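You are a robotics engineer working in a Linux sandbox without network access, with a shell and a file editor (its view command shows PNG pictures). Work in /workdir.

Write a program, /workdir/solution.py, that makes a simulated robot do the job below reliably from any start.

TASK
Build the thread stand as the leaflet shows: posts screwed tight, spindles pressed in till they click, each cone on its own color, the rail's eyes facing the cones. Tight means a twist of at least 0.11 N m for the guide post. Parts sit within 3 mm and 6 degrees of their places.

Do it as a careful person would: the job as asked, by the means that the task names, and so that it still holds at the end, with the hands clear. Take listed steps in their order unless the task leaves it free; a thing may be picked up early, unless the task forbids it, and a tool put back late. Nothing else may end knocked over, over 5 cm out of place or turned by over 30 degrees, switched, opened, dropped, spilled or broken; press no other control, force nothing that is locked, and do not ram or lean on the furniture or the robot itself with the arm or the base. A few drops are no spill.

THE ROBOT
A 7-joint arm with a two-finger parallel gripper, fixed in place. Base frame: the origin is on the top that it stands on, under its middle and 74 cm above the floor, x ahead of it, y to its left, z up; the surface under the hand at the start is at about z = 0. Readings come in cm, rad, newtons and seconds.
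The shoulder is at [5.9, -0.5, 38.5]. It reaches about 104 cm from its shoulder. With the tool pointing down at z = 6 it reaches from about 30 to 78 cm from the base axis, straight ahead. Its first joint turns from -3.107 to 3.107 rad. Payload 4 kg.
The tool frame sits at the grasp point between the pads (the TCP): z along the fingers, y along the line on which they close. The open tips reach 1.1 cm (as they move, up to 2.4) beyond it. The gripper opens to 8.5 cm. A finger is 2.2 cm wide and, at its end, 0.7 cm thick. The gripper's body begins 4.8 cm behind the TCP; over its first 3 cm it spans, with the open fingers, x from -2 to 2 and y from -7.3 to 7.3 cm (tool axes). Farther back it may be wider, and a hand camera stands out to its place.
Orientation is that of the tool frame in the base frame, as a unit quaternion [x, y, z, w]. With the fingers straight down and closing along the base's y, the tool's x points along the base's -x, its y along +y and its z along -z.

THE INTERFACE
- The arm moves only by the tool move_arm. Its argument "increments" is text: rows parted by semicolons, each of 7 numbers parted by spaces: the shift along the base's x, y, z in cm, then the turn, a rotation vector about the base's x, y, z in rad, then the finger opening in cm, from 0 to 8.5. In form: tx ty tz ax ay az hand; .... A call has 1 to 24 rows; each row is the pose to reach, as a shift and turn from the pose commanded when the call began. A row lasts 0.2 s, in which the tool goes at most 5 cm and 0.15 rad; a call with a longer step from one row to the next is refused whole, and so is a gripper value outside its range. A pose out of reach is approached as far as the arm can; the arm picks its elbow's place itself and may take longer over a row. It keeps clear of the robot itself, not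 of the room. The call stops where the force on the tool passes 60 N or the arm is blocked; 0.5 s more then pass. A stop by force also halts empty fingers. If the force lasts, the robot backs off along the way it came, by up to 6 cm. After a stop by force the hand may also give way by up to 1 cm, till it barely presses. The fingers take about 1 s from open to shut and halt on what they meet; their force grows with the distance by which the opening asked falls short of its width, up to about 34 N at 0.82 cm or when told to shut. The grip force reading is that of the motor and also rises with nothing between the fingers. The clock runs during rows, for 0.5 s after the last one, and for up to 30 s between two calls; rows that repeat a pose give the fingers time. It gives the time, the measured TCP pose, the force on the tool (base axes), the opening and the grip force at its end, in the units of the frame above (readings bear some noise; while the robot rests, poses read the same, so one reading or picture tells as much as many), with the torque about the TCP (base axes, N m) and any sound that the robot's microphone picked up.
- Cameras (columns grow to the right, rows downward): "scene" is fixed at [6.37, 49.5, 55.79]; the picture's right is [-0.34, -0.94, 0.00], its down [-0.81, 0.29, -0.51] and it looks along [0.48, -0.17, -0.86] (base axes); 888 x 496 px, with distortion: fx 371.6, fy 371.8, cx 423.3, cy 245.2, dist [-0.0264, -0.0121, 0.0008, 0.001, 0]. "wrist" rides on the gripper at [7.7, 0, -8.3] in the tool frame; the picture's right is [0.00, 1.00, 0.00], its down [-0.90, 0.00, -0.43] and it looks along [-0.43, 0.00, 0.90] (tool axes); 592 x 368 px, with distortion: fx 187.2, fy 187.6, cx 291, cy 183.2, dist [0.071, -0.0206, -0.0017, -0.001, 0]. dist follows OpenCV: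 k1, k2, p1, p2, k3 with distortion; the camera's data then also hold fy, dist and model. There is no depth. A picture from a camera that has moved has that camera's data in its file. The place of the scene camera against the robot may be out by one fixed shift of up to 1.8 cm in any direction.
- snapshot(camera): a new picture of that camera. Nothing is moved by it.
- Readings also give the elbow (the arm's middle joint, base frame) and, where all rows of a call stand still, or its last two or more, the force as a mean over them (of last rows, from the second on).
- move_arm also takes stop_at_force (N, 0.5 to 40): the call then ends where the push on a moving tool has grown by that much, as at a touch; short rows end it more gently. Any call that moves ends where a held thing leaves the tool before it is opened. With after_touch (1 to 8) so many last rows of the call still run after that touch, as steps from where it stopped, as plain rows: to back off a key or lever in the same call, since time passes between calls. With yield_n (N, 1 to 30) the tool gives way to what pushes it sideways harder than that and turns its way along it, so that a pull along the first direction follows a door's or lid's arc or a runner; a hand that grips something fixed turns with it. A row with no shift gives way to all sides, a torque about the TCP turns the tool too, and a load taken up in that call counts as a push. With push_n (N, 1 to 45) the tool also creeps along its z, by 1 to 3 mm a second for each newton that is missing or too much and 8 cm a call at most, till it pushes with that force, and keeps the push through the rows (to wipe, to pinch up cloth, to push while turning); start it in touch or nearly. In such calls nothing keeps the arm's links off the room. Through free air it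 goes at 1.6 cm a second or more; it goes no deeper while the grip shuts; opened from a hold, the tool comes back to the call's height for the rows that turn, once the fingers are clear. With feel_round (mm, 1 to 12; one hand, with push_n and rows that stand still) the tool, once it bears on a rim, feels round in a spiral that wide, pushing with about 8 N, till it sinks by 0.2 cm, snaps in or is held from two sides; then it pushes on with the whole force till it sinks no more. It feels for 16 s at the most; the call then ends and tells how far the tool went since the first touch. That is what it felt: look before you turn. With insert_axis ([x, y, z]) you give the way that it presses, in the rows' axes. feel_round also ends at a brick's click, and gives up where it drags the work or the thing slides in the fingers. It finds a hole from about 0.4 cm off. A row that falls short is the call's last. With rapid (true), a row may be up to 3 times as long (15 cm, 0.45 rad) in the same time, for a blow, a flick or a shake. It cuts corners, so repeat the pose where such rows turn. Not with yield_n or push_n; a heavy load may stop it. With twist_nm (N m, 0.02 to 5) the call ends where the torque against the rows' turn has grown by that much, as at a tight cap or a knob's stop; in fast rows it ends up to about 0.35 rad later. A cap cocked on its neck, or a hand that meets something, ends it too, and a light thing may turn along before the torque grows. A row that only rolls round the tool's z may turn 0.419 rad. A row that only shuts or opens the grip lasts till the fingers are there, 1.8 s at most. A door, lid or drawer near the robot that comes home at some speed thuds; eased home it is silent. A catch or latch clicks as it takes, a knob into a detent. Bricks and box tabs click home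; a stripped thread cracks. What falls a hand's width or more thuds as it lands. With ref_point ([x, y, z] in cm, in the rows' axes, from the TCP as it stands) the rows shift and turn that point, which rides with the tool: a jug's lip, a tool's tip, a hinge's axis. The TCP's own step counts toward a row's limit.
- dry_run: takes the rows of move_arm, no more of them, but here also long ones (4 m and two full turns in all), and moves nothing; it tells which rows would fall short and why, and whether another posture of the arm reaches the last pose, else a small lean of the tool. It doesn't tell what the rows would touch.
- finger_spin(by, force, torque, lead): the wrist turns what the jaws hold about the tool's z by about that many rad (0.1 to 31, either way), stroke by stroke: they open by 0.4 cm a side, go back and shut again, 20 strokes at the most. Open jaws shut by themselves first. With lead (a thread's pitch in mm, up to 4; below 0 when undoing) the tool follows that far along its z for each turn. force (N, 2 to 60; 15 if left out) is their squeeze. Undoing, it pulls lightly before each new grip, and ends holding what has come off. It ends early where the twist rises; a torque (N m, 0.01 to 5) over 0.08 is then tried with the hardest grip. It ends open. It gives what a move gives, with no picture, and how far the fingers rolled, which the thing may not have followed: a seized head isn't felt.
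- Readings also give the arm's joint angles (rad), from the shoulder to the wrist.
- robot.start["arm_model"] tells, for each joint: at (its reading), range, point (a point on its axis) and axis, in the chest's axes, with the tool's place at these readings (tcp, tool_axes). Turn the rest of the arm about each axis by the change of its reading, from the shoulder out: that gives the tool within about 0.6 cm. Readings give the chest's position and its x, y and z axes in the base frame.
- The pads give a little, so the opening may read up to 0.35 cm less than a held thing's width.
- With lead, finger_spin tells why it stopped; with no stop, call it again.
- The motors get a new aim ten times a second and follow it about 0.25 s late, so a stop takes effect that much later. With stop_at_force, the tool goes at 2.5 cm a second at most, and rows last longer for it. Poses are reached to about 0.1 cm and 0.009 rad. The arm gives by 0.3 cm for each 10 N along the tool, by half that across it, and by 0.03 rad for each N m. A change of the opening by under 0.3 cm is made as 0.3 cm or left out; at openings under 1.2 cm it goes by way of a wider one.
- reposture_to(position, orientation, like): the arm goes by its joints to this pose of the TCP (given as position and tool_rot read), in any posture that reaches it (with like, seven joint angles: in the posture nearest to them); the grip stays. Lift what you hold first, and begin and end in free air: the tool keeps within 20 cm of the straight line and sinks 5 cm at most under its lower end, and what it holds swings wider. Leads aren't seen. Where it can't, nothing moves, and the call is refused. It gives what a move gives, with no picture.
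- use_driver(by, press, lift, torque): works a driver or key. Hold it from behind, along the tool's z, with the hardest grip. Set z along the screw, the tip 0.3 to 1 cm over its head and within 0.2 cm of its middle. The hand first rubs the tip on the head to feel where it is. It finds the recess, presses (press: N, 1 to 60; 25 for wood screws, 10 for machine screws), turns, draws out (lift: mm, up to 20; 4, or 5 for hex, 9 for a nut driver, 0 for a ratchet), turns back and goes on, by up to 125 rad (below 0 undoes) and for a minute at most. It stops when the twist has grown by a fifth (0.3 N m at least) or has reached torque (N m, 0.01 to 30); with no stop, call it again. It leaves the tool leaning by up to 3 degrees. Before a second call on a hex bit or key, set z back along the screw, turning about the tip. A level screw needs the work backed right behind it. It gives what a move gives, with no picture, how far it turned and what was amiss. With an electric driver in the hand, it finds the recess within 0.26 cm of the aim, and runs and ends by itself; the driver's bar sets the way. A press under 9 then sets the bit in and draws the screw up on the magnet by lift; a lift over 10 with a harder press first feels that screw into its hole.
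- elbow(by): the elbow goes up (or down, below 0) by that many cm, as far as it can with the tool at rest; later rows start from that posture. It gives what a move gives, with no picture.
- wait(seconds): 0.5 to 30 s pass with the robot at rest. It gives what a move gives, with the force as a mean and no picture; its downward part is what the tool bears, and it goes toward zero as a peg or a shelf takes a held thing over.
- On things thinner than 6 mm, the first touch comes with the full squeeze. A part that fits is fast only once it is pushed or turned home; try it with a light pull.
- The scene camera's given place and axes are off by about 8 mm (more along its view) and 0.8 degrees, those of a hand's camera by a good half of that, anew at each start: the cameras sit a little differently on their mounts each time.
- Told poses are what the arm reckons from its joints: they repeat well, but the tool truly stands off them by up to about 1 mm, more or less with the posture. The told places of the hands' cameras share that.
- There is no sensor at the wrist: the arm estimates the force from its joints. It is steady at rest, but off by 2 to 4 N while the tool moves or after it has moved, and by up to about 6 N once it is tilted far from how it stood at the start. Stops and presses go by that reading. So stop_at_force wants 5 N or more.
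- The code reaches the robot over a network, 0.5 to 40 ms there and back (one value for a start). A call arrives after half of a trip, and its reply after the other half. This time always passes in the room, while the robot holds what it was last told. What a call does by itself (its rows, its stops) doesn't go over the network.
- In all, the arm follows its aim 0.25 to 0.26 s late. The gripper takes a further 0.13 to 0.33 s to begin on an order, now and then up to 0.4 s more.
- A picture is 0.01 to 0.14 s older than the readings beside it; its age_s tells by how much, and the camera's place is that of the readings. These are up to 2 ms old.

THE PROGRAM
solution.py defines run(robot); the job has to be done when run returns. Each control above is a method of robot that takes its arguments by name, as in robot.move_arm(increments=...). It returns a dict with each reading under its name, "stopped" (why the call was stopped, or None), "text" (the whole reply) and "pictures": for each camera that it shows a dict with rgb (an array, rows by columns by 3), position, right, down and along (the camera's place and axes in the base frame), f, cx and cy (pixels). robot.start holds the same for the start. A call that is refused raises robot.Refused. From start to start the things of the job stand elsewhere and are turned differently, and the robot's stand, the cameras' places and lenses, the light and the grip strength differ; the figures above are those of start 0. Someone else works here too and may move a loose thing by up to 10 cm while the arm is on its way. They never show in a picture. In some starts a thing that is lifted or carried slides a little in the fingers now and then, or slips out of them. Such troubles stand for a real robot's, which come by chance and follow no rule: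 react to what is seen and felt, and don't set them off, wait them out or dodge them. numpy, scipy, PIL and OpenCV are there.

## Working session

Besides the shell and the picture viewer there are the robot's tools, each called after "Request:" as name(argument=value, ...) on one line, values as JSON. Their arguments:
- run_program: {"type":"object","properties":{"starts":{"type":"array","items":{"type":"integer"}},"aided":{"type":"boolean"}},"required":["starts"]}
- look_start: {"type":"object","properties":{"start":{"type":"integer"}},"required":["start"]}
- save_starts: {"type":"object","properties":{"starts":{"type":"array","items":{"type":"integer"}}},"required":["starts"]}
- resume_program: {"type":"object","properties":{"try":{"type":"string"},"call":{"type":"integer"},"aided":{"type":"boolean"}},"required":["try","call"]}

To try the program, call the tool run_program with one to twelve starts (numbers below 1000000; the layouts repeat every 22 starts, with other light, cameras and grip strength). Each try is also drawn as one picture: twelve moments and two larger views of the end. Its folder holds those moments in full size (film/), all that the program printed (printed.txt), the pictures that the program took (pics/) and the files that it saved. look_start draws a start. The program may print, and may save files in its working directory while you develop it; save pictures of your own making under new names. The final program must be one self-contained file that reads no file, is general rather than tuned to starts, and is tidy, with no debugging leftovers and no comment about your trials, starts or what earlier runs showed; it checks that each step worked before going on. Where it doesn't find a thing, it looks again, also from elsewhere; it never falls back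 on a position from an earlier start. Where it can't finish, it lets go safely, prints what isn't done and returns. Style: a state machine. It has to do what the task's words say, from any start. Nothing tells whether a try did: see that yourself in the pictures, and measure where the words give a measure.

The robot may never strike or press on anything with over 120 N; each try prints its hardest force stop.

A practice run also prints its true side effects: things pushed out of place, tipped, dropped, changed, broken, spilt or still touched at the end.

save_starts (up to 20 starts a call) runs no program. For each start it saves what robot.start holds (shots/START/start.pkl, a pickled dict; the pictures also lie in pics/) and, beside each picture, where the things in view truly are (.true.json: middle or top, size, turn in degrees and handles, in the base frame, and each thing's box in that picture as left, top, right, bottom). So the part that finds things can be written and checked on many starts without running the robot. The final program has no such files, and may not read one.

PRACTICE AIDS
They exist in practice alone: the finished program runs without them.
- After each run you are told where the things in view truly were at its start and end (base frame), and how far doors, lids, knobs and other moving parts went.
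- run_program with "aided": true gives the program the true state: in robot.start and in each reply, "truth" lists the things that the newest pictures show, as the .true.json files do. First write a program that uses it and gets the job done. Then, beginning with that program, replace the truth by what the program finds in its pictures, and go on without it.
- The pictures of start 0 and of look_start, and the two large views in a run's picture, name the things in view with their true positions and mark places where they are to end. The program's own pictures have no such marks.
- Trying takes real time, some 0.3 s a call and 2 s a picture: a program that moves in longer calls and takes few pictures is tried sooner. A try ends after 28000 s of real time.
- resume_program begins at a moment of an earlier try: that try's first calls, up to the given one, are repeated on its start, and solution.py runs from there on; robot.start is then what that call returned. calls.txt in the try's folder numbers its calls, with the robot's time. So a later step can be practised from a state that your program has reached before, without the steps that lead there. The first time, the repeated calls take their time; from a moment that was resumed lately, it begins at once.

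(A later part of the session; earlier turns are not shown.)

```bash
cd /workdir && cat src/10_geometry* src/20_shapes* 
```

```text
"""Builds the thread stand: posts, spindles, cones, pincushion, rail.

Lengths are in cm, angles in rad, forces in N, all in the robot's base frame.
"""
import re
from itertools import islice

import cv2
import numpy as np
from scipy.ndimage import gaussian_filter1d, minimum_filter1d
from scipy.optimize import least_squares
from scipy.spatial.transform import Rotation

# ---------------------------------------------------------------- geometry

UP = np.array([0.0, 0.0, 1.0])
DEG = np.pi / 180


def unit(v):
    return v / (np.linalg.norm(v, axis=-1, keepdims=True) + 1e-12)


def wrap(angle):
    return (angle + np.pi) % (2 * np.pi) - np.pi


def rot(vector):
    return cv2.Rodrigues(np.asarray(vector, float))[0]


def rotvec(matrix):
    return Rotation.from_matrix(matrix).as_rotvec()


def heading(angle):
    return np.array([np.cos(angle), np.sin(angle), 0.0])


def bearing(vector):
    return np.arctan2(vector[1], vector[0])


def angle_between(a, b):
    return np.arccos(np.clip(unit(a) @ unit(b), -1, 1))


def swing(a, b):
    """The shortest rotation that takes direction a to direction b."""
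    return rot(unit(np.cross(a, b) + [1e-9, 0, 0]) * angle_between(a, b))


def at_height(point, z):
    return np.array([point[0], point[1], z])


def circle(x, y, z, radius, count):
    """Points on a level circle, and its tangents there."""
    t = np.linspace(0, 2 * np.pi, count, endpoint=False)
    return (np.c_[x + radius * np.cos(t), y + radius * np.sin(t), z + 0 * t],
            np.c_[-np.sin(t), np.cos(t), 0 * t])


def grid(*axes):
    return np.stack(np.meshgrid(*axes, indexing="ij"), -1).reshape(-1, len(axes))


class Pose:
    def __init__(self, p, R=np.eye(3)):
        self.p, self.R = np.array(p, float), np.array(R, float)

    def __call__(self, points):
        return np.asarray(points, float) @ self.R.T + self.p

    def __matmul__(self, other):
        return Pose(self(other.p), self.R @ other.R)

    def local(self, points):
        return (np.asarray(points, float) - self.p) @ self.R

    def inverse(self):
        return Pose(-self.p @ self.R, self.R.T)

    def shifted(self, shift):
        return Pose(self.p + shift, self.R)

    def nudged(self, step):
        """Shifted by step[:3] and turned by step[3:], both in its own axes."""
        return Pose(self(step[:3]), self.R @ rot(step[3:6]))

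    @property
    def axis(self):
        return self.R[:, 2]

    @property
    def yaw(self):
        return bearing(self.R[:, 0])


def level(point, yaw=0.0):
    return Pose(point, rot(yaw * UP))


# ---------------------------------------------------------------- the things

MAT_TOP, HOLDER_TOP, BASE_TOP = 1.3, 2.7, 3.9
MAT_HALF = np.array([44.0, 19.0])  # its y points to the robot's side
LEAFLET_TOP, LEAFLET_LEAN = 27.0, 66 * DEG
# The base's frame: origin in the yellow ring, x toward the brass ring, y toward the studs.
BOARD_MIDDLE, BOARD_HALF = np.array([3.3, 2.5]), np.array([16.5, 6.5])
RINGS = {"pink": (-8.21, 0.0), "yellow": (0.0, 0.0), "blue": (8.21, 0.0)}
RING_RADII = (2.1, 3.5)
STUDS = ((-10.21, 7.02), (10.21, 7.02))
STUD_HEIGHT, THREAD = 1.2, 0.4  # the thread takes a post down the last of the way
BRASS_RING, BRASS_RADIUS, BRASS_HEIGHT = (16.15, 0.5), 2.75, 0.8


class Block:
    """A convex solid, given by its faces' normals and offsets in a frame."""

    def __init__(self, pose, normals, offsets):
        self.pose, self.normals, self.offsets = pose, np.array(normals, float), np.array(offsets, float)

    @classmethod
    def between(cls, pose, low, high):
        return cls(pose, np.vstack([np.eye(3), -np.eye(3)]), np.r_[high, -np.array(low)])

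    def distance(self, points):
        return (self.pose.local(points) @ self.normals.T - self.offsets).max(-1)


class Bank:
    """Everything beyond the clear table on the robot's side of the mat: it rises as the leaflet leans."""

    def __init__(self, mat, stations, clear):
        self.mat, self.stations, self.clear = mat, stations, clear

    def distance(self, points):
        q = self.mat.local(points)
        front = MAT_HALF[1] + np.interp(q[..., 0], self.stations, self.clear)
        return np.maximum((front - q[..., 1]) * np.sin(LEAFLET_LEAN) + points[..., 2] * np.cos(LEAFLET_LEAN),
                          points[..., 2] - LEAFLET_TOP)


class Lathe:
    """A round part along its z.

    The profile lists (height, radius, material above), where "any" is any colour but the part's own and a "shaded"
    stretch is seldom seen; body is the span of heights in the part's own colours; marks are circles that show on it:
    (height, radius, way out as radial and axial, material within).
    """

    def __init__(self, profile, body, marks=()):
        self.h, self.r = np.array([row[:2] for row in profile], float).T
        self.h += 1e-4 * np.arange(len(profile))
        self.materials = [row[2] for row in profile]
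        self.length = self.h[-1]
        self.body, self.marks = body, marks
        self.colours = sorted(set(self.materials) - {"any", "shaded"})
        h, r, rows = np.r_[0, self.h, self.length], np.r_[0, self.r, 0], []
        for i, material in enumerate([self.materials[0], *self.materials]):
            rise, flare = h[i + 1] - h[i], r[i + 1] - r[i]
            width = np.hypot(rise, flare)
            turns = np.array([-50, 0, 50] if rise > 2 * abs(flare) else [-135, -45, 45, 135]) * DEG
            steps = min(int(np.ceil(width / 0.9)), 10)
            for t, turn in grid((np.arange(steps) + 0.5) / steps, turns):
                radius = r[i] + t * flare
                rows.append(((h[i] + t * rise, radius, turn, rise / width, -flare / width,
                              radius * width / steps * (turns[1] - turns[0])), material))
        self.patches, self.patch_materials = map(np.array, zip(*rows))

    def radius(self, h):
        return np.interp(h, self.h, self.r)

    def distance(self, points):
        rho, h = np.hypot(points[..., 0], points[..., 1])[..., None], points[..., 2:]
        nearest = np.clip(h, self.h[:-1], self.h[1:])
        return np.hypot(np.maximum(rho - self.radius(nearest), 0), h - nearest).min(-1)

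    def pieces(self):
        """Point sets whose hulls make up the part."""
        rims = [circle(0, 0, h, r, 14)[0] for h, r in zip(self.h, self.r)]
        return [np.vstack(pair) for pair in zip(rims, rims[1:])]

    def balls(self):
        """Rows of x, y, z, radius that fill the part."""
        if self.r.max() < 1:
            h = np.linspace(self.r[0], self.length - self.r[-1], 12)
            return np.c_[0 * h, 0 * h, h, self.radius(h)]
        rims = [circle(0, 0, h, self.radius(h) - 0.5, 10)[0] for h in np.linspace(0.5, self.length - 0.6, 4)]
        return np.c_[np.vstack(rims), np.full(40, 0.5)]

    def hides(self, points, directions):
        steps = np.geomspace(0.12, self.length, 22)[:, None, None]
        q = points + steps * directions
        within = (q[..., 2] > 0) & (q[..., 2] < self.length)
        return (within & (np.hypot(q[..., 0], q[..., 1]) < self.radius(q[..., 2]) - 0.015)).any(0)

    def edges(self, eye):
        """Edge points seen from the eye: (points, tangents, ways out, material within)."""
        rows = []
        rho, phi = np.hypot(*eye[:2]), bearing(eye)
        for i, material in enumerate(self.materials[:-1]):
            rise, flare = self.h[i + 1] - self.h[i], self.r[i + 1] - self.r[i]
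            cosine = (self.r[i] + flare / rise * (eye[2] - self.h[i])) / (rho + 1e-9)
            if rise > 0.5 and abs(cosine) < 1:
                for side in (-1, 1):
                    out = heading(phi + side * np.arccos(cosine))
                    for t in np.linspace(0.1, 0.9, int(3 + 1.5 * rise)):
                        rows.append((out * (self.r[i] + t * flare) + UP * (self.h[i] + t * rise),
                                     out * flare + UP * rise, out, material))
        for i, (h, r) in enumerate(zip(self.h, self.r)):
            lean = UP * np.sign(h - self.length / 2) * 0.7
            material = self.materials[min(i, len(self.h) - 2)]
            rows += [(p, t, np.cross(t, UP) + lean, material) for p, t in zip(*circle(0, 0, h, r, 28))]
        outline = len(rows)
        for h, r, radial, axial, material in self.marks:
            rows += [(p, t, radial * np.cross(t, UP) + axial * UP, material) for p, t in zip(*circle(0, 0, h, r, 20))
                     if (h, material) != (self.h[-1].round(1), "vivid") or (eye - p) @ np.cross(t, UP) < 1]
        points, tangents, outs, materials = map(np.array, zip(*rows))
        to_eye = unit(eye - points)
        keep = ~self.hides(points, to_eye)
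        keep[:outline] &= ~self.hides(points, -to_eye)[:outline]
        return points[keep], tangents[keep], outs[keep], materials[keep]


class Bar(Lathe):
    """The rail: z along it, x toward its eyes, y along its two holes. Its colour is judged on the rod within it."""

    half, holes, eyes = np.array([1.2, 0.65]), (1.4, 21.8), (3.39, 11.6, 19.81)

    def __init__(self):
        super().__init__([(0, 0.6, "teal"), (23.2, 0.6, "teal")], body=(0, 23.2))
        self.block = Block.between(Pose([0, 0, 0]), [*-self.half, 0], [*self.half, self.length])
        self.hole_centres = np.outer(self.holes, UP)

    def radius(self, h):
        return np.full_like(h, self.half[0], float)

    def distance(self, points):
        eyes = [np.linalg.norm(points - [2.3, 0, h], axis=-1) - 1.0 for h in self.eyes]
        return np.min([self.block.distance(points), *eyes], 0)

    def pieces(self):
        return [grid(self.half[0] * np.array([-1, 1]), self.half[1] * np.array([-1, 1]), [h, h + self.length / 4])
                for h in np.arange(4) * self.length / 4]

    def balls(self):
        centres = np.vstack([grid([-0.55, 0.55], [0], np.linspace(0.65, self.length - 0.65, 16)),
                             grid([2.5], [0], self.eyes)])
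        return np.c_[centres, np.full(len(centres), 0.65)]

    def edges(self, eye):
        axes, half = np.eye(3), np.r_[self.half, self.length / 2]
        middle, rows = UP * half[2], []
        for a, b, along in ((0, 1, 2), (0, 2, 1), (1, 2, 0)):
            for sa, sb in grid([-1, 1], [-1, 1]):
                corner = middle + sa * half[a] * axes[a] + sb * half[b] * axes[b]
                if (sa * (eye - corner)[a] > 0) != (sb * (eye - corner)[b] > 0):
                    rows += [(corner + t * half[along] * axes[along], axes[along], sa * axes[a] + sb * axes[b], "teal")
                             for t in np.linspace(-0.85, 0.85, 30 if along == 2 else 6)]
        face = np.sign(eye[1]) * half[1]
        for h in self.holes:
            for p, t in zip(*circle(0, 0, 0, 0.45, 12)):
                rows.append(([p[0], face, h + p[1]], [t[0], 0, t[1]], [-p[0], 0, -p[1]], "any"))
        for h, radius in grid(self.eyes, [0.48, 0.72]):
            if np.linalg.norm(eye - [2.6, 0, h]) < 16:
                for p, t in zip(*circle(0, 0, 0, radius, 14)):
                    out = np.sign(radius - 0.6) * np.array([p[0], 0, p[1]])
                    rows.append(([2.6 + p[0], 0, h + p[1]], [t[0], 0, t[1]], out, "warm"))
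        return tuple(map(np.array, zip(*rows)))


class Board:
    """The base's markings, as edges to measure it by."""

    def edges(self, eye):
        rows = []
        for colour, (x, y) in RINGS.items():
            for radius, side in zip(RING_RADII, (-1, 1)):
                rows += [(p, t, side * np.cross(t, UP), colour) for p, t in zip(*circle(x, y, 0, radius, 36))]
        for a in (0, 1):
            for side in (-1, 1):
                out, along = side * np.eye(3)[a], np.eye(3)[1 - a]
                edge = np.r_[BOARD_MIDDLE, 0] + out * BOARD_HALF[a]
                if (eye - edge) @ out < -0.5:
                    rows += [(edge + t * BOARD_HALF[1 - a] * along, along, out, "wood")
                             for t in np.linspace(-0.9, 0.9, int(2 * BOARD_HALF[1 - a]))]
        return tuple(map(np.array, zip(*rows)))


def cone_shape(colour):
    return Lathe([(0, 2.68, "any"), (0.3, 2.68, "shaded"), (0.3, 2.38, "shaded"), (0.76, 2.58, colour),
                  (7.96, 2.05, colour), (8.39, 1.8, colour), (8.69, 0.95, "any"), (9.4, 0.95, "any")], body=(0.76, 8.0),
                 marks=[(9.4, 0.64, -1, 0, "light"), (9.4, 0.95, -1, 0, "vivid"), (8.71, 0.95, -1, 1, "vivid"),
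                        (0, 1.05, -1, 0, "light"), (0.76, 2.58, 0.3, -1, "vivid")])


POST = Lathe([(0, 0.9, "any"), (1.6, 0.9, "brown"), (14.5, 0.9, "brown"), (14.5, 0.4, "any"), (15.85, 0.4, "any"),
              (16, 0.25, "any")], body=(1.6, 14.5), marks=[(1.6, 0.9, 0.3, -1, "brown")])
SPINDLE = Lathe([(0, 0.28, "black"), (0.15, 0.4, "black"), (1.3, 0.4, "black"), (1.3, 0.8, "black"),
                 (3.2, 0.8, "black"), (3.4, 0.5, "black"), (8.05, 0.5, "black"), (8.3, 0.3, "black")], body=(0, 8.3))
CUSHION = Lathe([(0, 2.19, "brown"), (2.0, 2.19, "shaded"), (2.0, 1.9, "red"), (2.7, 2.12, "red"), (3.15, 2.05, "red"),
                 (3.6, 1.7, "red"), (3.95, 1.15, "red"), (4.1, 0.3, "red")], body=(0, 4.1),
                marks=[(2.03, 1.91, 1, -0.5, "light")])
RAIL, BOARD = Bar(), Board()
PALM = Block.between(Pose([0, 0, 0]), [-2, -7.3, -12], [2, 7.3, -4.8])  # in the tool's frame


def fingertip(opening):
    """How far the fingertips reach beyond the TCP."""
    return 2.4 - 0.093 * max(opening / 2 - 0.5, 0) ** 2


def hand_pieces(opening):
    """Point sets, in the tool's frame, whose hulls cover the hand in the wrist camera's picture."""
    y, z = opening / 2, fingertip(opening)
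    pieces = [grid([-2, 2.1], [-2, 2], [-7, -4.9])]
    for side in ([1, 1, 1], [1, -1, 1]):
        pad = grid([-1.1, 1.1], [y, y + 0.75], [z - 3.8, z])
        back = np.vstack([grid([-0.8, 0.8], [y + 0.7], [z - 0.5]), grid([-0.8, 0.8], [y + 0.5, y + 1.5], [z - 3.8])])
        joint = np.vstack([grid([-2, 2], [y, y + 1.3], [z - 3.9]), grid([-2, 2], [y - 0.2, y + 3.2], [z - 5.2])])
        pieces += [side * pad, side * back, side * np.vstack([joint, grid([-2, 2], [1.0, 6.5], [-8.0])])]
    return pieces


def hand_balls(opening):
    """Rows of x, y, z, radius that fill the hand and the wrist, in the tool's frame."""
    y, z = opening / 2, fingertip(opening)
    half = [(x, y + 0.38, z - back, 0.42) for x in (-0.7, 0, 0.7) for back in (0.4, 1.2, 2.2)]
    half += [(x, y + 0.8, z - 3.2, 0.8) for x in (-0.5, 0.5)]
    half += [(x, y + out, z - 5.0, 1.1) for x in (-1, 1) for out in (0.8, 2.2)]
    half += [(x, (y + 2.2 + 5.6) / 2 + 0.3, (z - 5.0 - 7.5) / 2, 1.3) for x in (-0.8, 0.8)]
    half += [(x, 5.4 + 0.15 * y, -7.8, 1.4) for x in (-0.7, 0.7)]
    body = [(0, 0, -10.5, 4.3), (0, 0, -14, 4.5), (0, 0, -18, 5), (0, 0, -22, 5), (0, 0, -26.5, 5.2), (0, 0, -31, 6),
            (5, 0, -10.5, 2.3), (8.2, -1.2, -9.8, 2.1), (8.2, 1.2, -9.8, 2.1),
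            (5.5, -2.5, -18, 3), (5.5, 2.5, -18, 3)]
    return np.vstack([half, np.array(half) * [1, -1, 1, 1], body])
```

```bash
cd /workdir && cat src/30_vision* 
```

```text
# ---------------------------------------------------------------- pictures

# Mean and spread of log(red/green), log(blue/green) and log(brightness), all relative to the mat.
MATERIALS = {
    "mat": ((0.0, 0.0, -0.03), (0.055, 0.065, 0.24)),
    "wood": ((0.16, -0.28, 0.15), (0.08, 0.09, 0.24)),
    "shaded wood": ((0.18, -0.26, -0.3), (0.035, 0.05, 0.25)),
    "carpet": ((0.14, -0.10, 0.0), (0.05, 0.06, 0.25)),
    "white": ((0.04, -0.11, 0.42), (0.06, 0.07, 0.16)),
    "pink": ((0.74, 0.32, -0.15), (0.20, 0.13, 0.45)),
    "yellow": ((0.13, -0.82, 0.0), (0.10, 0.22, 0.40)),
    "blue": ((-0.33, 0.33, -0.35), (0.11, 0.12, 0.45)),
    "teal": ((-0.46, -0.03, -0.05), (0.13, 0.08, 0.45)),
    "black": ((0.04, -0.08, -1.0), (0.07, 0.09, 0.32)),
    "brown": ((0.27, -0.27, -0.6), (0.08, 0.09, 0.3)),
    "red": ((0.42, -0.17, -0.05), (0.11, 0.10, 0.30)),
}
CAMOUFLAGED, HIDDEN = 1, 2  # in a cover: pixels that show a part's colour anyway; pixels with something in the way


def look_up(image, pixels):
    """The image's values at pixel positions of any array shape."""
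    rows, columns = pixels[..., 1].round().astype(int), pixels[..., 0].round().astype(int)
    return image[rows.clip(0, image.shape[0] - 1), columns.clip(0, image.shape[1] - 1)]


class View:
    """One picture with its camera. The mount is the camera's true place relative to the told one."""

    def __init__(self, picture, mount, tool=None, opening=None):
        rgb = picture["rgb"].astype(np.float32)
        self.light, self.size = (rgb / 255) ** 2.2, np.array(rgb.shape[1::-1])
        u, _, vt = np.linalg.svd(np.column_stack([picture["right"], picture["down"], picture["along"]]))
        self.told = Pose(picture["position"], u @ vt)
        self.focal = np.array([picture["f"], picture.get("fy", picture["f"])])
        self.centre = np.array([picture["cx"], picture["cy"]])
        self.distortion = np.array(picture.get("dist", np.zeros(5)))[:4]
        self.tool, self.opening = tool, opening
        logs = np.log(cv2.GaussianBlur(rgb, (0, 0), 0.6) + 10)
        self.colour = np.dstack([logs[..., 0] - logs[..., 1], logs[..., 2] - logs[..., 1], logs.mean(-1)])
        self.shares = {}
        self.remount(mount)

    def remount(self, mount):
        self.pose = self.told.nudged(mount)
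        pieces = [self.tool(piece) for piece in hand_pieces(self.opening)] if self.tool else []
        self.hand = HIDDEN * self.paint(pieces, 2)

    def project(self, points, pose=None):
        """Pixel positions of points, and whether they lie in the picture."""
        q = (pose or self.pose).local(points).astype(points.dtype)
        x, y = np.moveaxis(q[..., :2] / np.maximum(q[..., 2:], 0.05), -1, 0)
        k1, k2, p1, p2 = self.distortion
        r = np.minimum(x * x + y * y, 3.3)
        gain = 1 + k1 * r + k2 * r * r
        pixels = self.centre + self.focal * np.stack([x * gain + 2 * p1 * x * y + p2 * (r + 2 * x * x),
                                                      y * gain + 2 * p2 * x * y + p1 * (r + 2 * y * y)], -1)
        return pixels, (r < 3.3) & ((pixels > 3) & (pixels < self.size - 4)).all(-1)

    def paint(self, pieces, margin):
        """A mask of the hulls of these point sets."""
        mask = np.zeros(self.size[::-1], np.uint8)
        for piece in pieces:
            ahead = piece[self.pose.local(piece)[:, 2] > 0.3]
            if len(ahead) > 2:
                pixels = self.project(ahead)[0].clip(-3000, 3000)
                cv2.fillConvexPoly(mask, cv2.convexHull(pixels.round().astype(np.int32)), 1)
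        return cv2.dilate(mask, np.ones((2 * margin + 1,) * 2, np.uint8))

    def cover(self, parts, camouflage=()):
        """A mask of what the hand and these parts hide, and of some camouflaged patches."""
        hidden = HIDDEN * self.paint([part.pose(piece) for part in parts for piece in part.shape.pieces()], 1)
        return np.max([self.hand, hidden, CAMOUFLAGED * self.paint(camouflage, 2)], 0)

    def sample(self, image, points, cover=None):
        """The image's values at points, and whether these are in plain sight."""
        pixels, inside = self.project(points)
        return look_up(image, pixels), inside & (look_up(self.hand if cover is None else cover, pixels) == 0)

    def classify(self, mat_colour):
        """Works out each pixel's share of every material."""
        colour = self.colour - np.float32(mat_colour)
        odds = np.array([np.exp(-0.5 * (((colour - np.float32(mean)) / np.float32(spread)) ** 2).sum(-1).clip(0, 60))
                         for mean, spread in MATERIALS.values()])
        self.shares = dict(zip(MATERIALS, odds / (odds.sum(0) + 1e-7)))
        self.shares["wood"] += self.shares.pop("shaded wood")
        self.shares["red"] = cv2.morphologyEx(self.shares["red"], cv2.MORPH_CLOSE, np.ones((7, 7)))
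        self.shares.update(vivid=self.share(RINGS), light=1.5 * colour[..., 2],
                           warm=2 * (colour[..., 0] - colour[..., 1]))

    def share(self, materials):
        return np.minimum(sum(self.shares[m] for m in materials), 1)

    def find_edges(self, shape, pose, cover, reach, floor=-np.inf):
        """Looks for a shape's edges within reach (pixels) of where the pose puts them.

        Gives the edge points in the shape's frame, the pixels found, their normals, and how many were in sight.
        """
        points, tangents, outs, materials = shape.edges(pose.local(self.pose.p))
        pixels, keep = self.project(pose(points))
        along = unit(self.project(pose(points + 0.01 * unit(tangents)))[0] - pixels)
        normals = along[:, ::-1] * [1, -1]
        normals *= np.sign(((self.project(pose(points + 0.01 * outs))[0] - pixels) * normals).sum(-1))[:, None]
        steps = np.arange(-reach - 2, reach + 2.01, 0.25)
        lines = pixels[:, None] + steps[:, None] * normals[:, None]
        free = look_up(cover, lines) < np.where(np.isin(materials, [*RINGS, "brown"]), CAMOUFLAGED, HIDDEN)[:, None]
        keep &= free[:, np.abs(steps) <= 2].all(-1) & (pose(points)[:, 2] > floor)
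        points, pixels, normals = points[keep], pixels[keep], normals[keep]
        if not keep.any():
            return points, pixels, normals, 0
        materials, lines, free = materials[keep], lines[keep], free[keep]
        profiles = cv2.remap(self.light, np.float32(lines), None, cv2.INTER_LINEAR, borderMode=cv2.BORDER_REPLICATE)
        slope = np.linalg.norm(gaussian_filter1d(profiles, 3, axis=1, order=1, mode="nearest"), axis=-1)
        slope *= 460 / (profiles.mean((1, 2))[:, None] + 0.01) ** 0.55
        weight = np.ones_like(slope)
        for material in set(materials) & set(self.shares):
            rows = materials == material
            share = look_up(self.shares[material], lines[rows])
            weight[rows] = (-14 * gaussian_filter1d(share, 5, axis=1, order=1, mode="nearest")).clip(0.03, 1)
        weight *= (np.abs(steps) <= reach) * np.exp(-0.5 * (steps / reach) ** 2) * free
        peak = np.zeros_like(slope, bool)
        peak[:, 1:-1] = (slope[:, 1:-1] >= slope[:, :-2]) & (slope[:, 1:-1] > slope[:, 2:])
        merit = slope * weight * peak
        rows, best = np.arange(len(points)), merit.argmax(1).clip(1, len(steps) - 2)
        before, top, after = (slope[rows, best + k] for k in (-1, 0, 1))
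        offset = steps[best] + 0.125 * ((before - after) / (before - 2 * top + after - 1e-9)).clip(-1, 1)
        found = (top > 4) & (merit[rows, best] > 1.2)
        return points[found], (pixels + offset[:, None] * normals)[found], normals[found], len(points)


class Freedom:
    """The ways a pose may be off: spreads of shift and turn along the axes of a frame, about its origin."""

    def __init__(self, frame, spreads):
        self.frame, self.spreads = frame, np.array(spreads, float)

    def apply(self, pose, amounts):
        return self.frame.nudged(amounts * self.spreads) @ self.frame.inverse() @ pose


def fit_edges(shape, pose, freedom, views, covers, reaches=(5, 3, 2), floor=-np.inf):
    """The pose that lays a shape's edges on the pictures', and the share of edges in sight that it meets."""
    amounts, met = np.zeros(6), 0.0
    for reach in reaches:
        found = [view.find_edges(shape, freedom.apply(pose, amounts), cover, reach, floor)
                 for view, cover in zip(views, covers)]

        def misses(trial):
            moved = freedom.apply(pose, trial)
            return np.concatenate([((view.project(moved(points))[0] - pixels) * normals).sum(-1)
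                                   for view, (points, pixels, normals, _) in zip(views, found)])

        counts = [len(f[0]) for f in found]
        if sum(counts) < 8:
            return pose, 0.0
        trust = np.repeat([100 / max(n, 25) for n in counts], counts)
        for _ in range(5):
            miss = misses(amounts)
            slopes = np.column_stack([(misses(amounts + 0.01 * e) - miss) / 0.01 for e in np.eye(6)])
            weights = trust / (1 + (miss / (0.25 * reach)) ** 2)
            amounts = amounts - np.linalg.solve(slopes.T @ (weights[:, None] * slopes) + np.eye(6),
                                                slopes.T @ (weights * miss) + amounts)
        met = (np.abs(misses(amounts)) < 0.8).sum() / sum(f[3] for f in found)
    return freedom.apply(pose, amounts), met


def likeness(shape, origins, axes, views, covers, floor=-np.inf):
    """For many poses of a part: how well each patch shows its material, less what shows of it where it should not.

    Also gives how much of the part is in sight, summed over the views.
    """
    origins, axes = np.float32(origins)[:, None], np.float32(axes)[:, None]
    h, r, turn, out, rise, area = np.float32(shape.patches.T)
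    low, high = shape.body
    stations = np.float32(np.r_[np.linspace(low + 0.3, high - 0.3, 6), low, high])
    widths = np.float32(shape.radius(np.clip(stations, low + 0.01, high - 0.01)))[:, None]
    hit, weight, stray, margin = np.zeros((4, len(origins)))
    for view, cover in zip(views, covers):
        eye, own = np.float32(view.pose.p), view.share(shape.colours)
        across = unit(np.cross(axes, eye - origins))
        radial = np.cos(turn)[:, None] * np.cross(across, axes) + np.sin(turn)[:, None] * across
        points = origins + h[:, None] * axes + r[:, None] * radial
        facing = ((out[:, None] * radial + rise[:, None] * axes) * unit(eye - points)).sum(-1)
        facing = area * (facing - 0.15).clip(0) * (points[..., 2] > floor)
        facing /= facing.sum(-1, keepdims=True) + 1e-6
        for material in set(shape.patch_materials) - {"shaded"}:
            which = shape.patch_materials == material
            pixels, inside = view.project(points[:, which])
            values = look_up(own if material == "any" else view.shares[material], pixels)
            seen = inside * facing[:, which] * np.float32([1, 0.35, 0])[look_up(cover, pixels)]
            if material == "any":
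                stray, margin = stray + (values * seen).sum(-1), margin + seen.sum(-1)
            else:
                hit, weight = hit + (values * seen).sum(-1), weight + seen.sum(-1)
        middles = origins + stations[:, None] * axes
        gaps = 0.2 + 0.01 * np.linalg.norm(eye - middles, axis=-1, keepdims=True)
        to_eye = unit(eye - middles)
        lengthwise = np.cross(across, to_eye)
        beyond = lengthwise * (widths * np.abs((to_eye * axes).sum(-1, keepdims=True)) + gaps)
        ends = []
        for side in (1, -1):
            rims = middles + side * beyond
            farthest = (side * unit(rims - eye) * lengthwise[:, 3:4]).sum(-1).argmax(1)
            ends.append(rims[np.arange(len(rims)), farthest, None])
        sides = [(middles + side * (widths + gaps) * across)[:, :6] for side in (-1, 1)]
        pixels, inside = view.project(np.hstack(sides + ends))
        state = look_up(cover, pixels)
        above = middles[:, [*range(6), *range(8)], 2] > floor
        seen = inside * (state < HIDDEN) * above * np.r_[[0.05] * 12, 0.2, 0.2]
        stray, margin = stray + (look_up(own, pixels) * seen * (state == 0)).sum(-1), margin + seen.sum(-1)
    return hit / (weight + 0.1) - stray / (margin + 0.05), weight


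def improve_likeness(shape, pose, freedom, views, covers, floor=-np.inf):
    """The pose of best likeness nearby, by drawing poses ever closer round the best ones."""
    draws = np.random.default_rng(0)
    mean, spread = np.zeros(6), np.ones(6)
    origin, axis = freedom.frame.local(pose.p), pose.axis @ freedom.frame.R
    for _ in range(6):
        amounts = np.vstack([mean, mean + spread * draws.standard_normal((250, 6))])
        steps = amounts * freedom.spreads
        turns = Rotation.from_rotvec(steps[:, 3:])
        origins, axes = freedom.frame(turns.apply(origin) + steps[:, :3]), turns.apply(axis) @ freedom.frame.R.T
        merit = likeness(shape, origins, axes, views, covers, floor)[0] - 0.01 * (amounts ** 2).sum(-1)
        best = amounts[np.argsort(-merit)[:20]]
        mean, spread = best.mean(0), best.std(0) + 0.03
    return freedom.apply(pose, mean)


def floor_plan(views, images, frame, half, step):
    """What the views agree on over a level rectangle (rows along its x), NaN where none sees it."""
    xs, ys = (np.arange(-h, h + 1e-6, step) for h in half)
    points = frame(grid(xs, ys, [0])).reshape(len(xs), len(ys), 3)
    layers = []
    for view, image in zip(views, images):
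        values, seen = view.sample(image, points)
        layers.append(np.where(seen[..., None], values.reshape(*seen.shape, -1), np.nan))
    return np.ma.median(np.ma.masked_invalid(layers), axis=0).filled(np.nan).astype(np.float32)


def match_pattern(plan, frame, pattern, corner, step, yaws):
    """The pose at which a pattern, whose first cell lies at corner, best matches a square floor plan."""
    pivot, best = (len(plan) - 1) / 2, (frame, 0.0)
    for yaw in yaws:
        turned = cv2.warpAffine(plan, cv2.getRotationMatrix2D((pivot, pivot), -yaw / DEG, 1), plan.shape[1::-1],
                                borderMode=cv2.BORDER_REPLICATE)
        _, alike, _, (column, row) = cv2.minMaxLoc(cv2.matchTemplate(turned, pattern, cv2.TM_CCOEFF_NORMED))
        if alike > best[1]:
            offset = (np.array([row, column]) - pivot) * step - corner
            best = frame @ level([0, 0, 0], yaw) @ Pose([*offset, 0]), alike
    return best


def search_base(views, middle, radius):
    """The base's likeliest pose within a radius, by its pattern of colours, and how alike it is."""
    step, frame = 0.5, level(at_height(middle, BASE_TOP))
    plan = floor_plan(views, [view.colour[..., :2] for view in views], frame, [radius + 18] * 2, step)
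    if np.isnan(plan).all():
        return frame, 0.0
    plan = np.where(np.isnan(plan), np.nanmedian(plan, (0, 1)), plan)
    xs, ys = (np.arange(m - h - 1, m + h + 1.01, step) for m, h in zip(BOARD_MIDDLE, BOARD_HALF))
    cells = grid(xs, ys)
    pattern = np.zeros((len(cells), 2), np.float32)
    pattern[(np.abs(cells - BOARD_MIDDLE) < BOARD_HALF).all(-1)] = MATERIALS["wood"][0][:2]
    for colour, centre in RINGS.items():
        rho = np.linalg.norm(cells - centre, axis=-1)
        pattern[(rho > RING_RADII[0]) & (rho < RING_RADII[1])] = MATERIALS[colour][0][:2]
    pattern = cv2.GaussianBlur(pattern.reshape(len(xs), len(ys), 2), (0, 0), 0.8)
    return match_pattern(plan, frame, pattern, cells[0], step, np.arange(0, 360, 4) * DEG)


def search_mat(views, middle):
    """The mat's pose, with its y toward the robot, and how alike it is."""
    step, frame = 0.5, level(at_height(middle, MAT_TOP))
    plan = floor_plan(views, [view.share(["mat"]) for view in views], frame, [62, 62], step)
    xs, ys = (np.arange(-h - 3, h + 3.01, step) for h in MAT_HALF)
    cells = grid(xs, ys)
    pattern = (np.abs(cells) < MAT_HALF).all(-1).reshape(len(xs), len(ys)).astype(np.float32)
    plan = np.nan_to_num(plan[..., 0], nan=0.3)
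    rough = match_pattern(plan, frame, pattern, cells[0], step, np.arange(0, 180, 4) * DEG)[0]
    mat, alike = match_pattern(plan, frame, pattern, cells[0], step, rough.yaw + np.arange(-3, 3.1, 0.5) * DEG)
    return level(mat.p, mat.yaw + (np.pi if mat.local([0, 0, 0])[1] < 0 else 0)), alike


def search_bank(views, mat):
    """How far the table is seen to be clear on the robot's side of the mat."""
    depth, length = 16, MAT_HALF[0] + 12
    frame = mat @ Pose([0, MAT_HALF[1] + 1 + depth / 2, -MAT_TOP])
    plan = floor_plan(views, [view.share(["wood", "red"]) for view in views], frame, [length, depth / 2], 1.0)
    blocked = ~(cv2.blur(np.nan_to_num(plan[..., 0]), (1, 3)) > 0.4)
    blocked[:, -1] = True
    return Bank(mat, np.arange(-length, length + 0.5), minimum_filter1d(blocked.argmax(1), 9))


def calibrate(views, base):
    """The wrist camera's mount and the base's pose that agree best in all views, and the usual miss in pixels."""
    spreads = np.array([0.5, 0.5, 0.5, 0.01, 0.01, 0.01, 2, 2, 0.03, 0.1])
    x = np.zeros(10)

    def base_at(y):
        return base.nudged(np.r_[y[6:9] * spreads[6:9], 0, 0, y[9] * spreads[9]])

    for reach in (12, 8, 5, 3, 2, 2):
        found = [view.find_edges(BOARD, base_at(x), view.hand, reach) for view in views]

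        def misses(y):
            pose, mount = base_at(y), y[:6] * spreads[:6]
            return np.concatenate([((view.project(pose(points), view.told.nudged(mount))[0] - pixels) * normals).sum(-1)
                                   for view, (points, pixels, normals, _) in zip(views, found)] + [0.3 * y])

        x = least_squares(misses, x, loss="cauchy", f_scale=0.2 * reach, max_nfev=12).x
        for view in views:
            view.remount(x[:6] * spreads[:6])
    return x[:6] * spreads[:6], base_at(x), np.median(np.abs(misses(x)))
```

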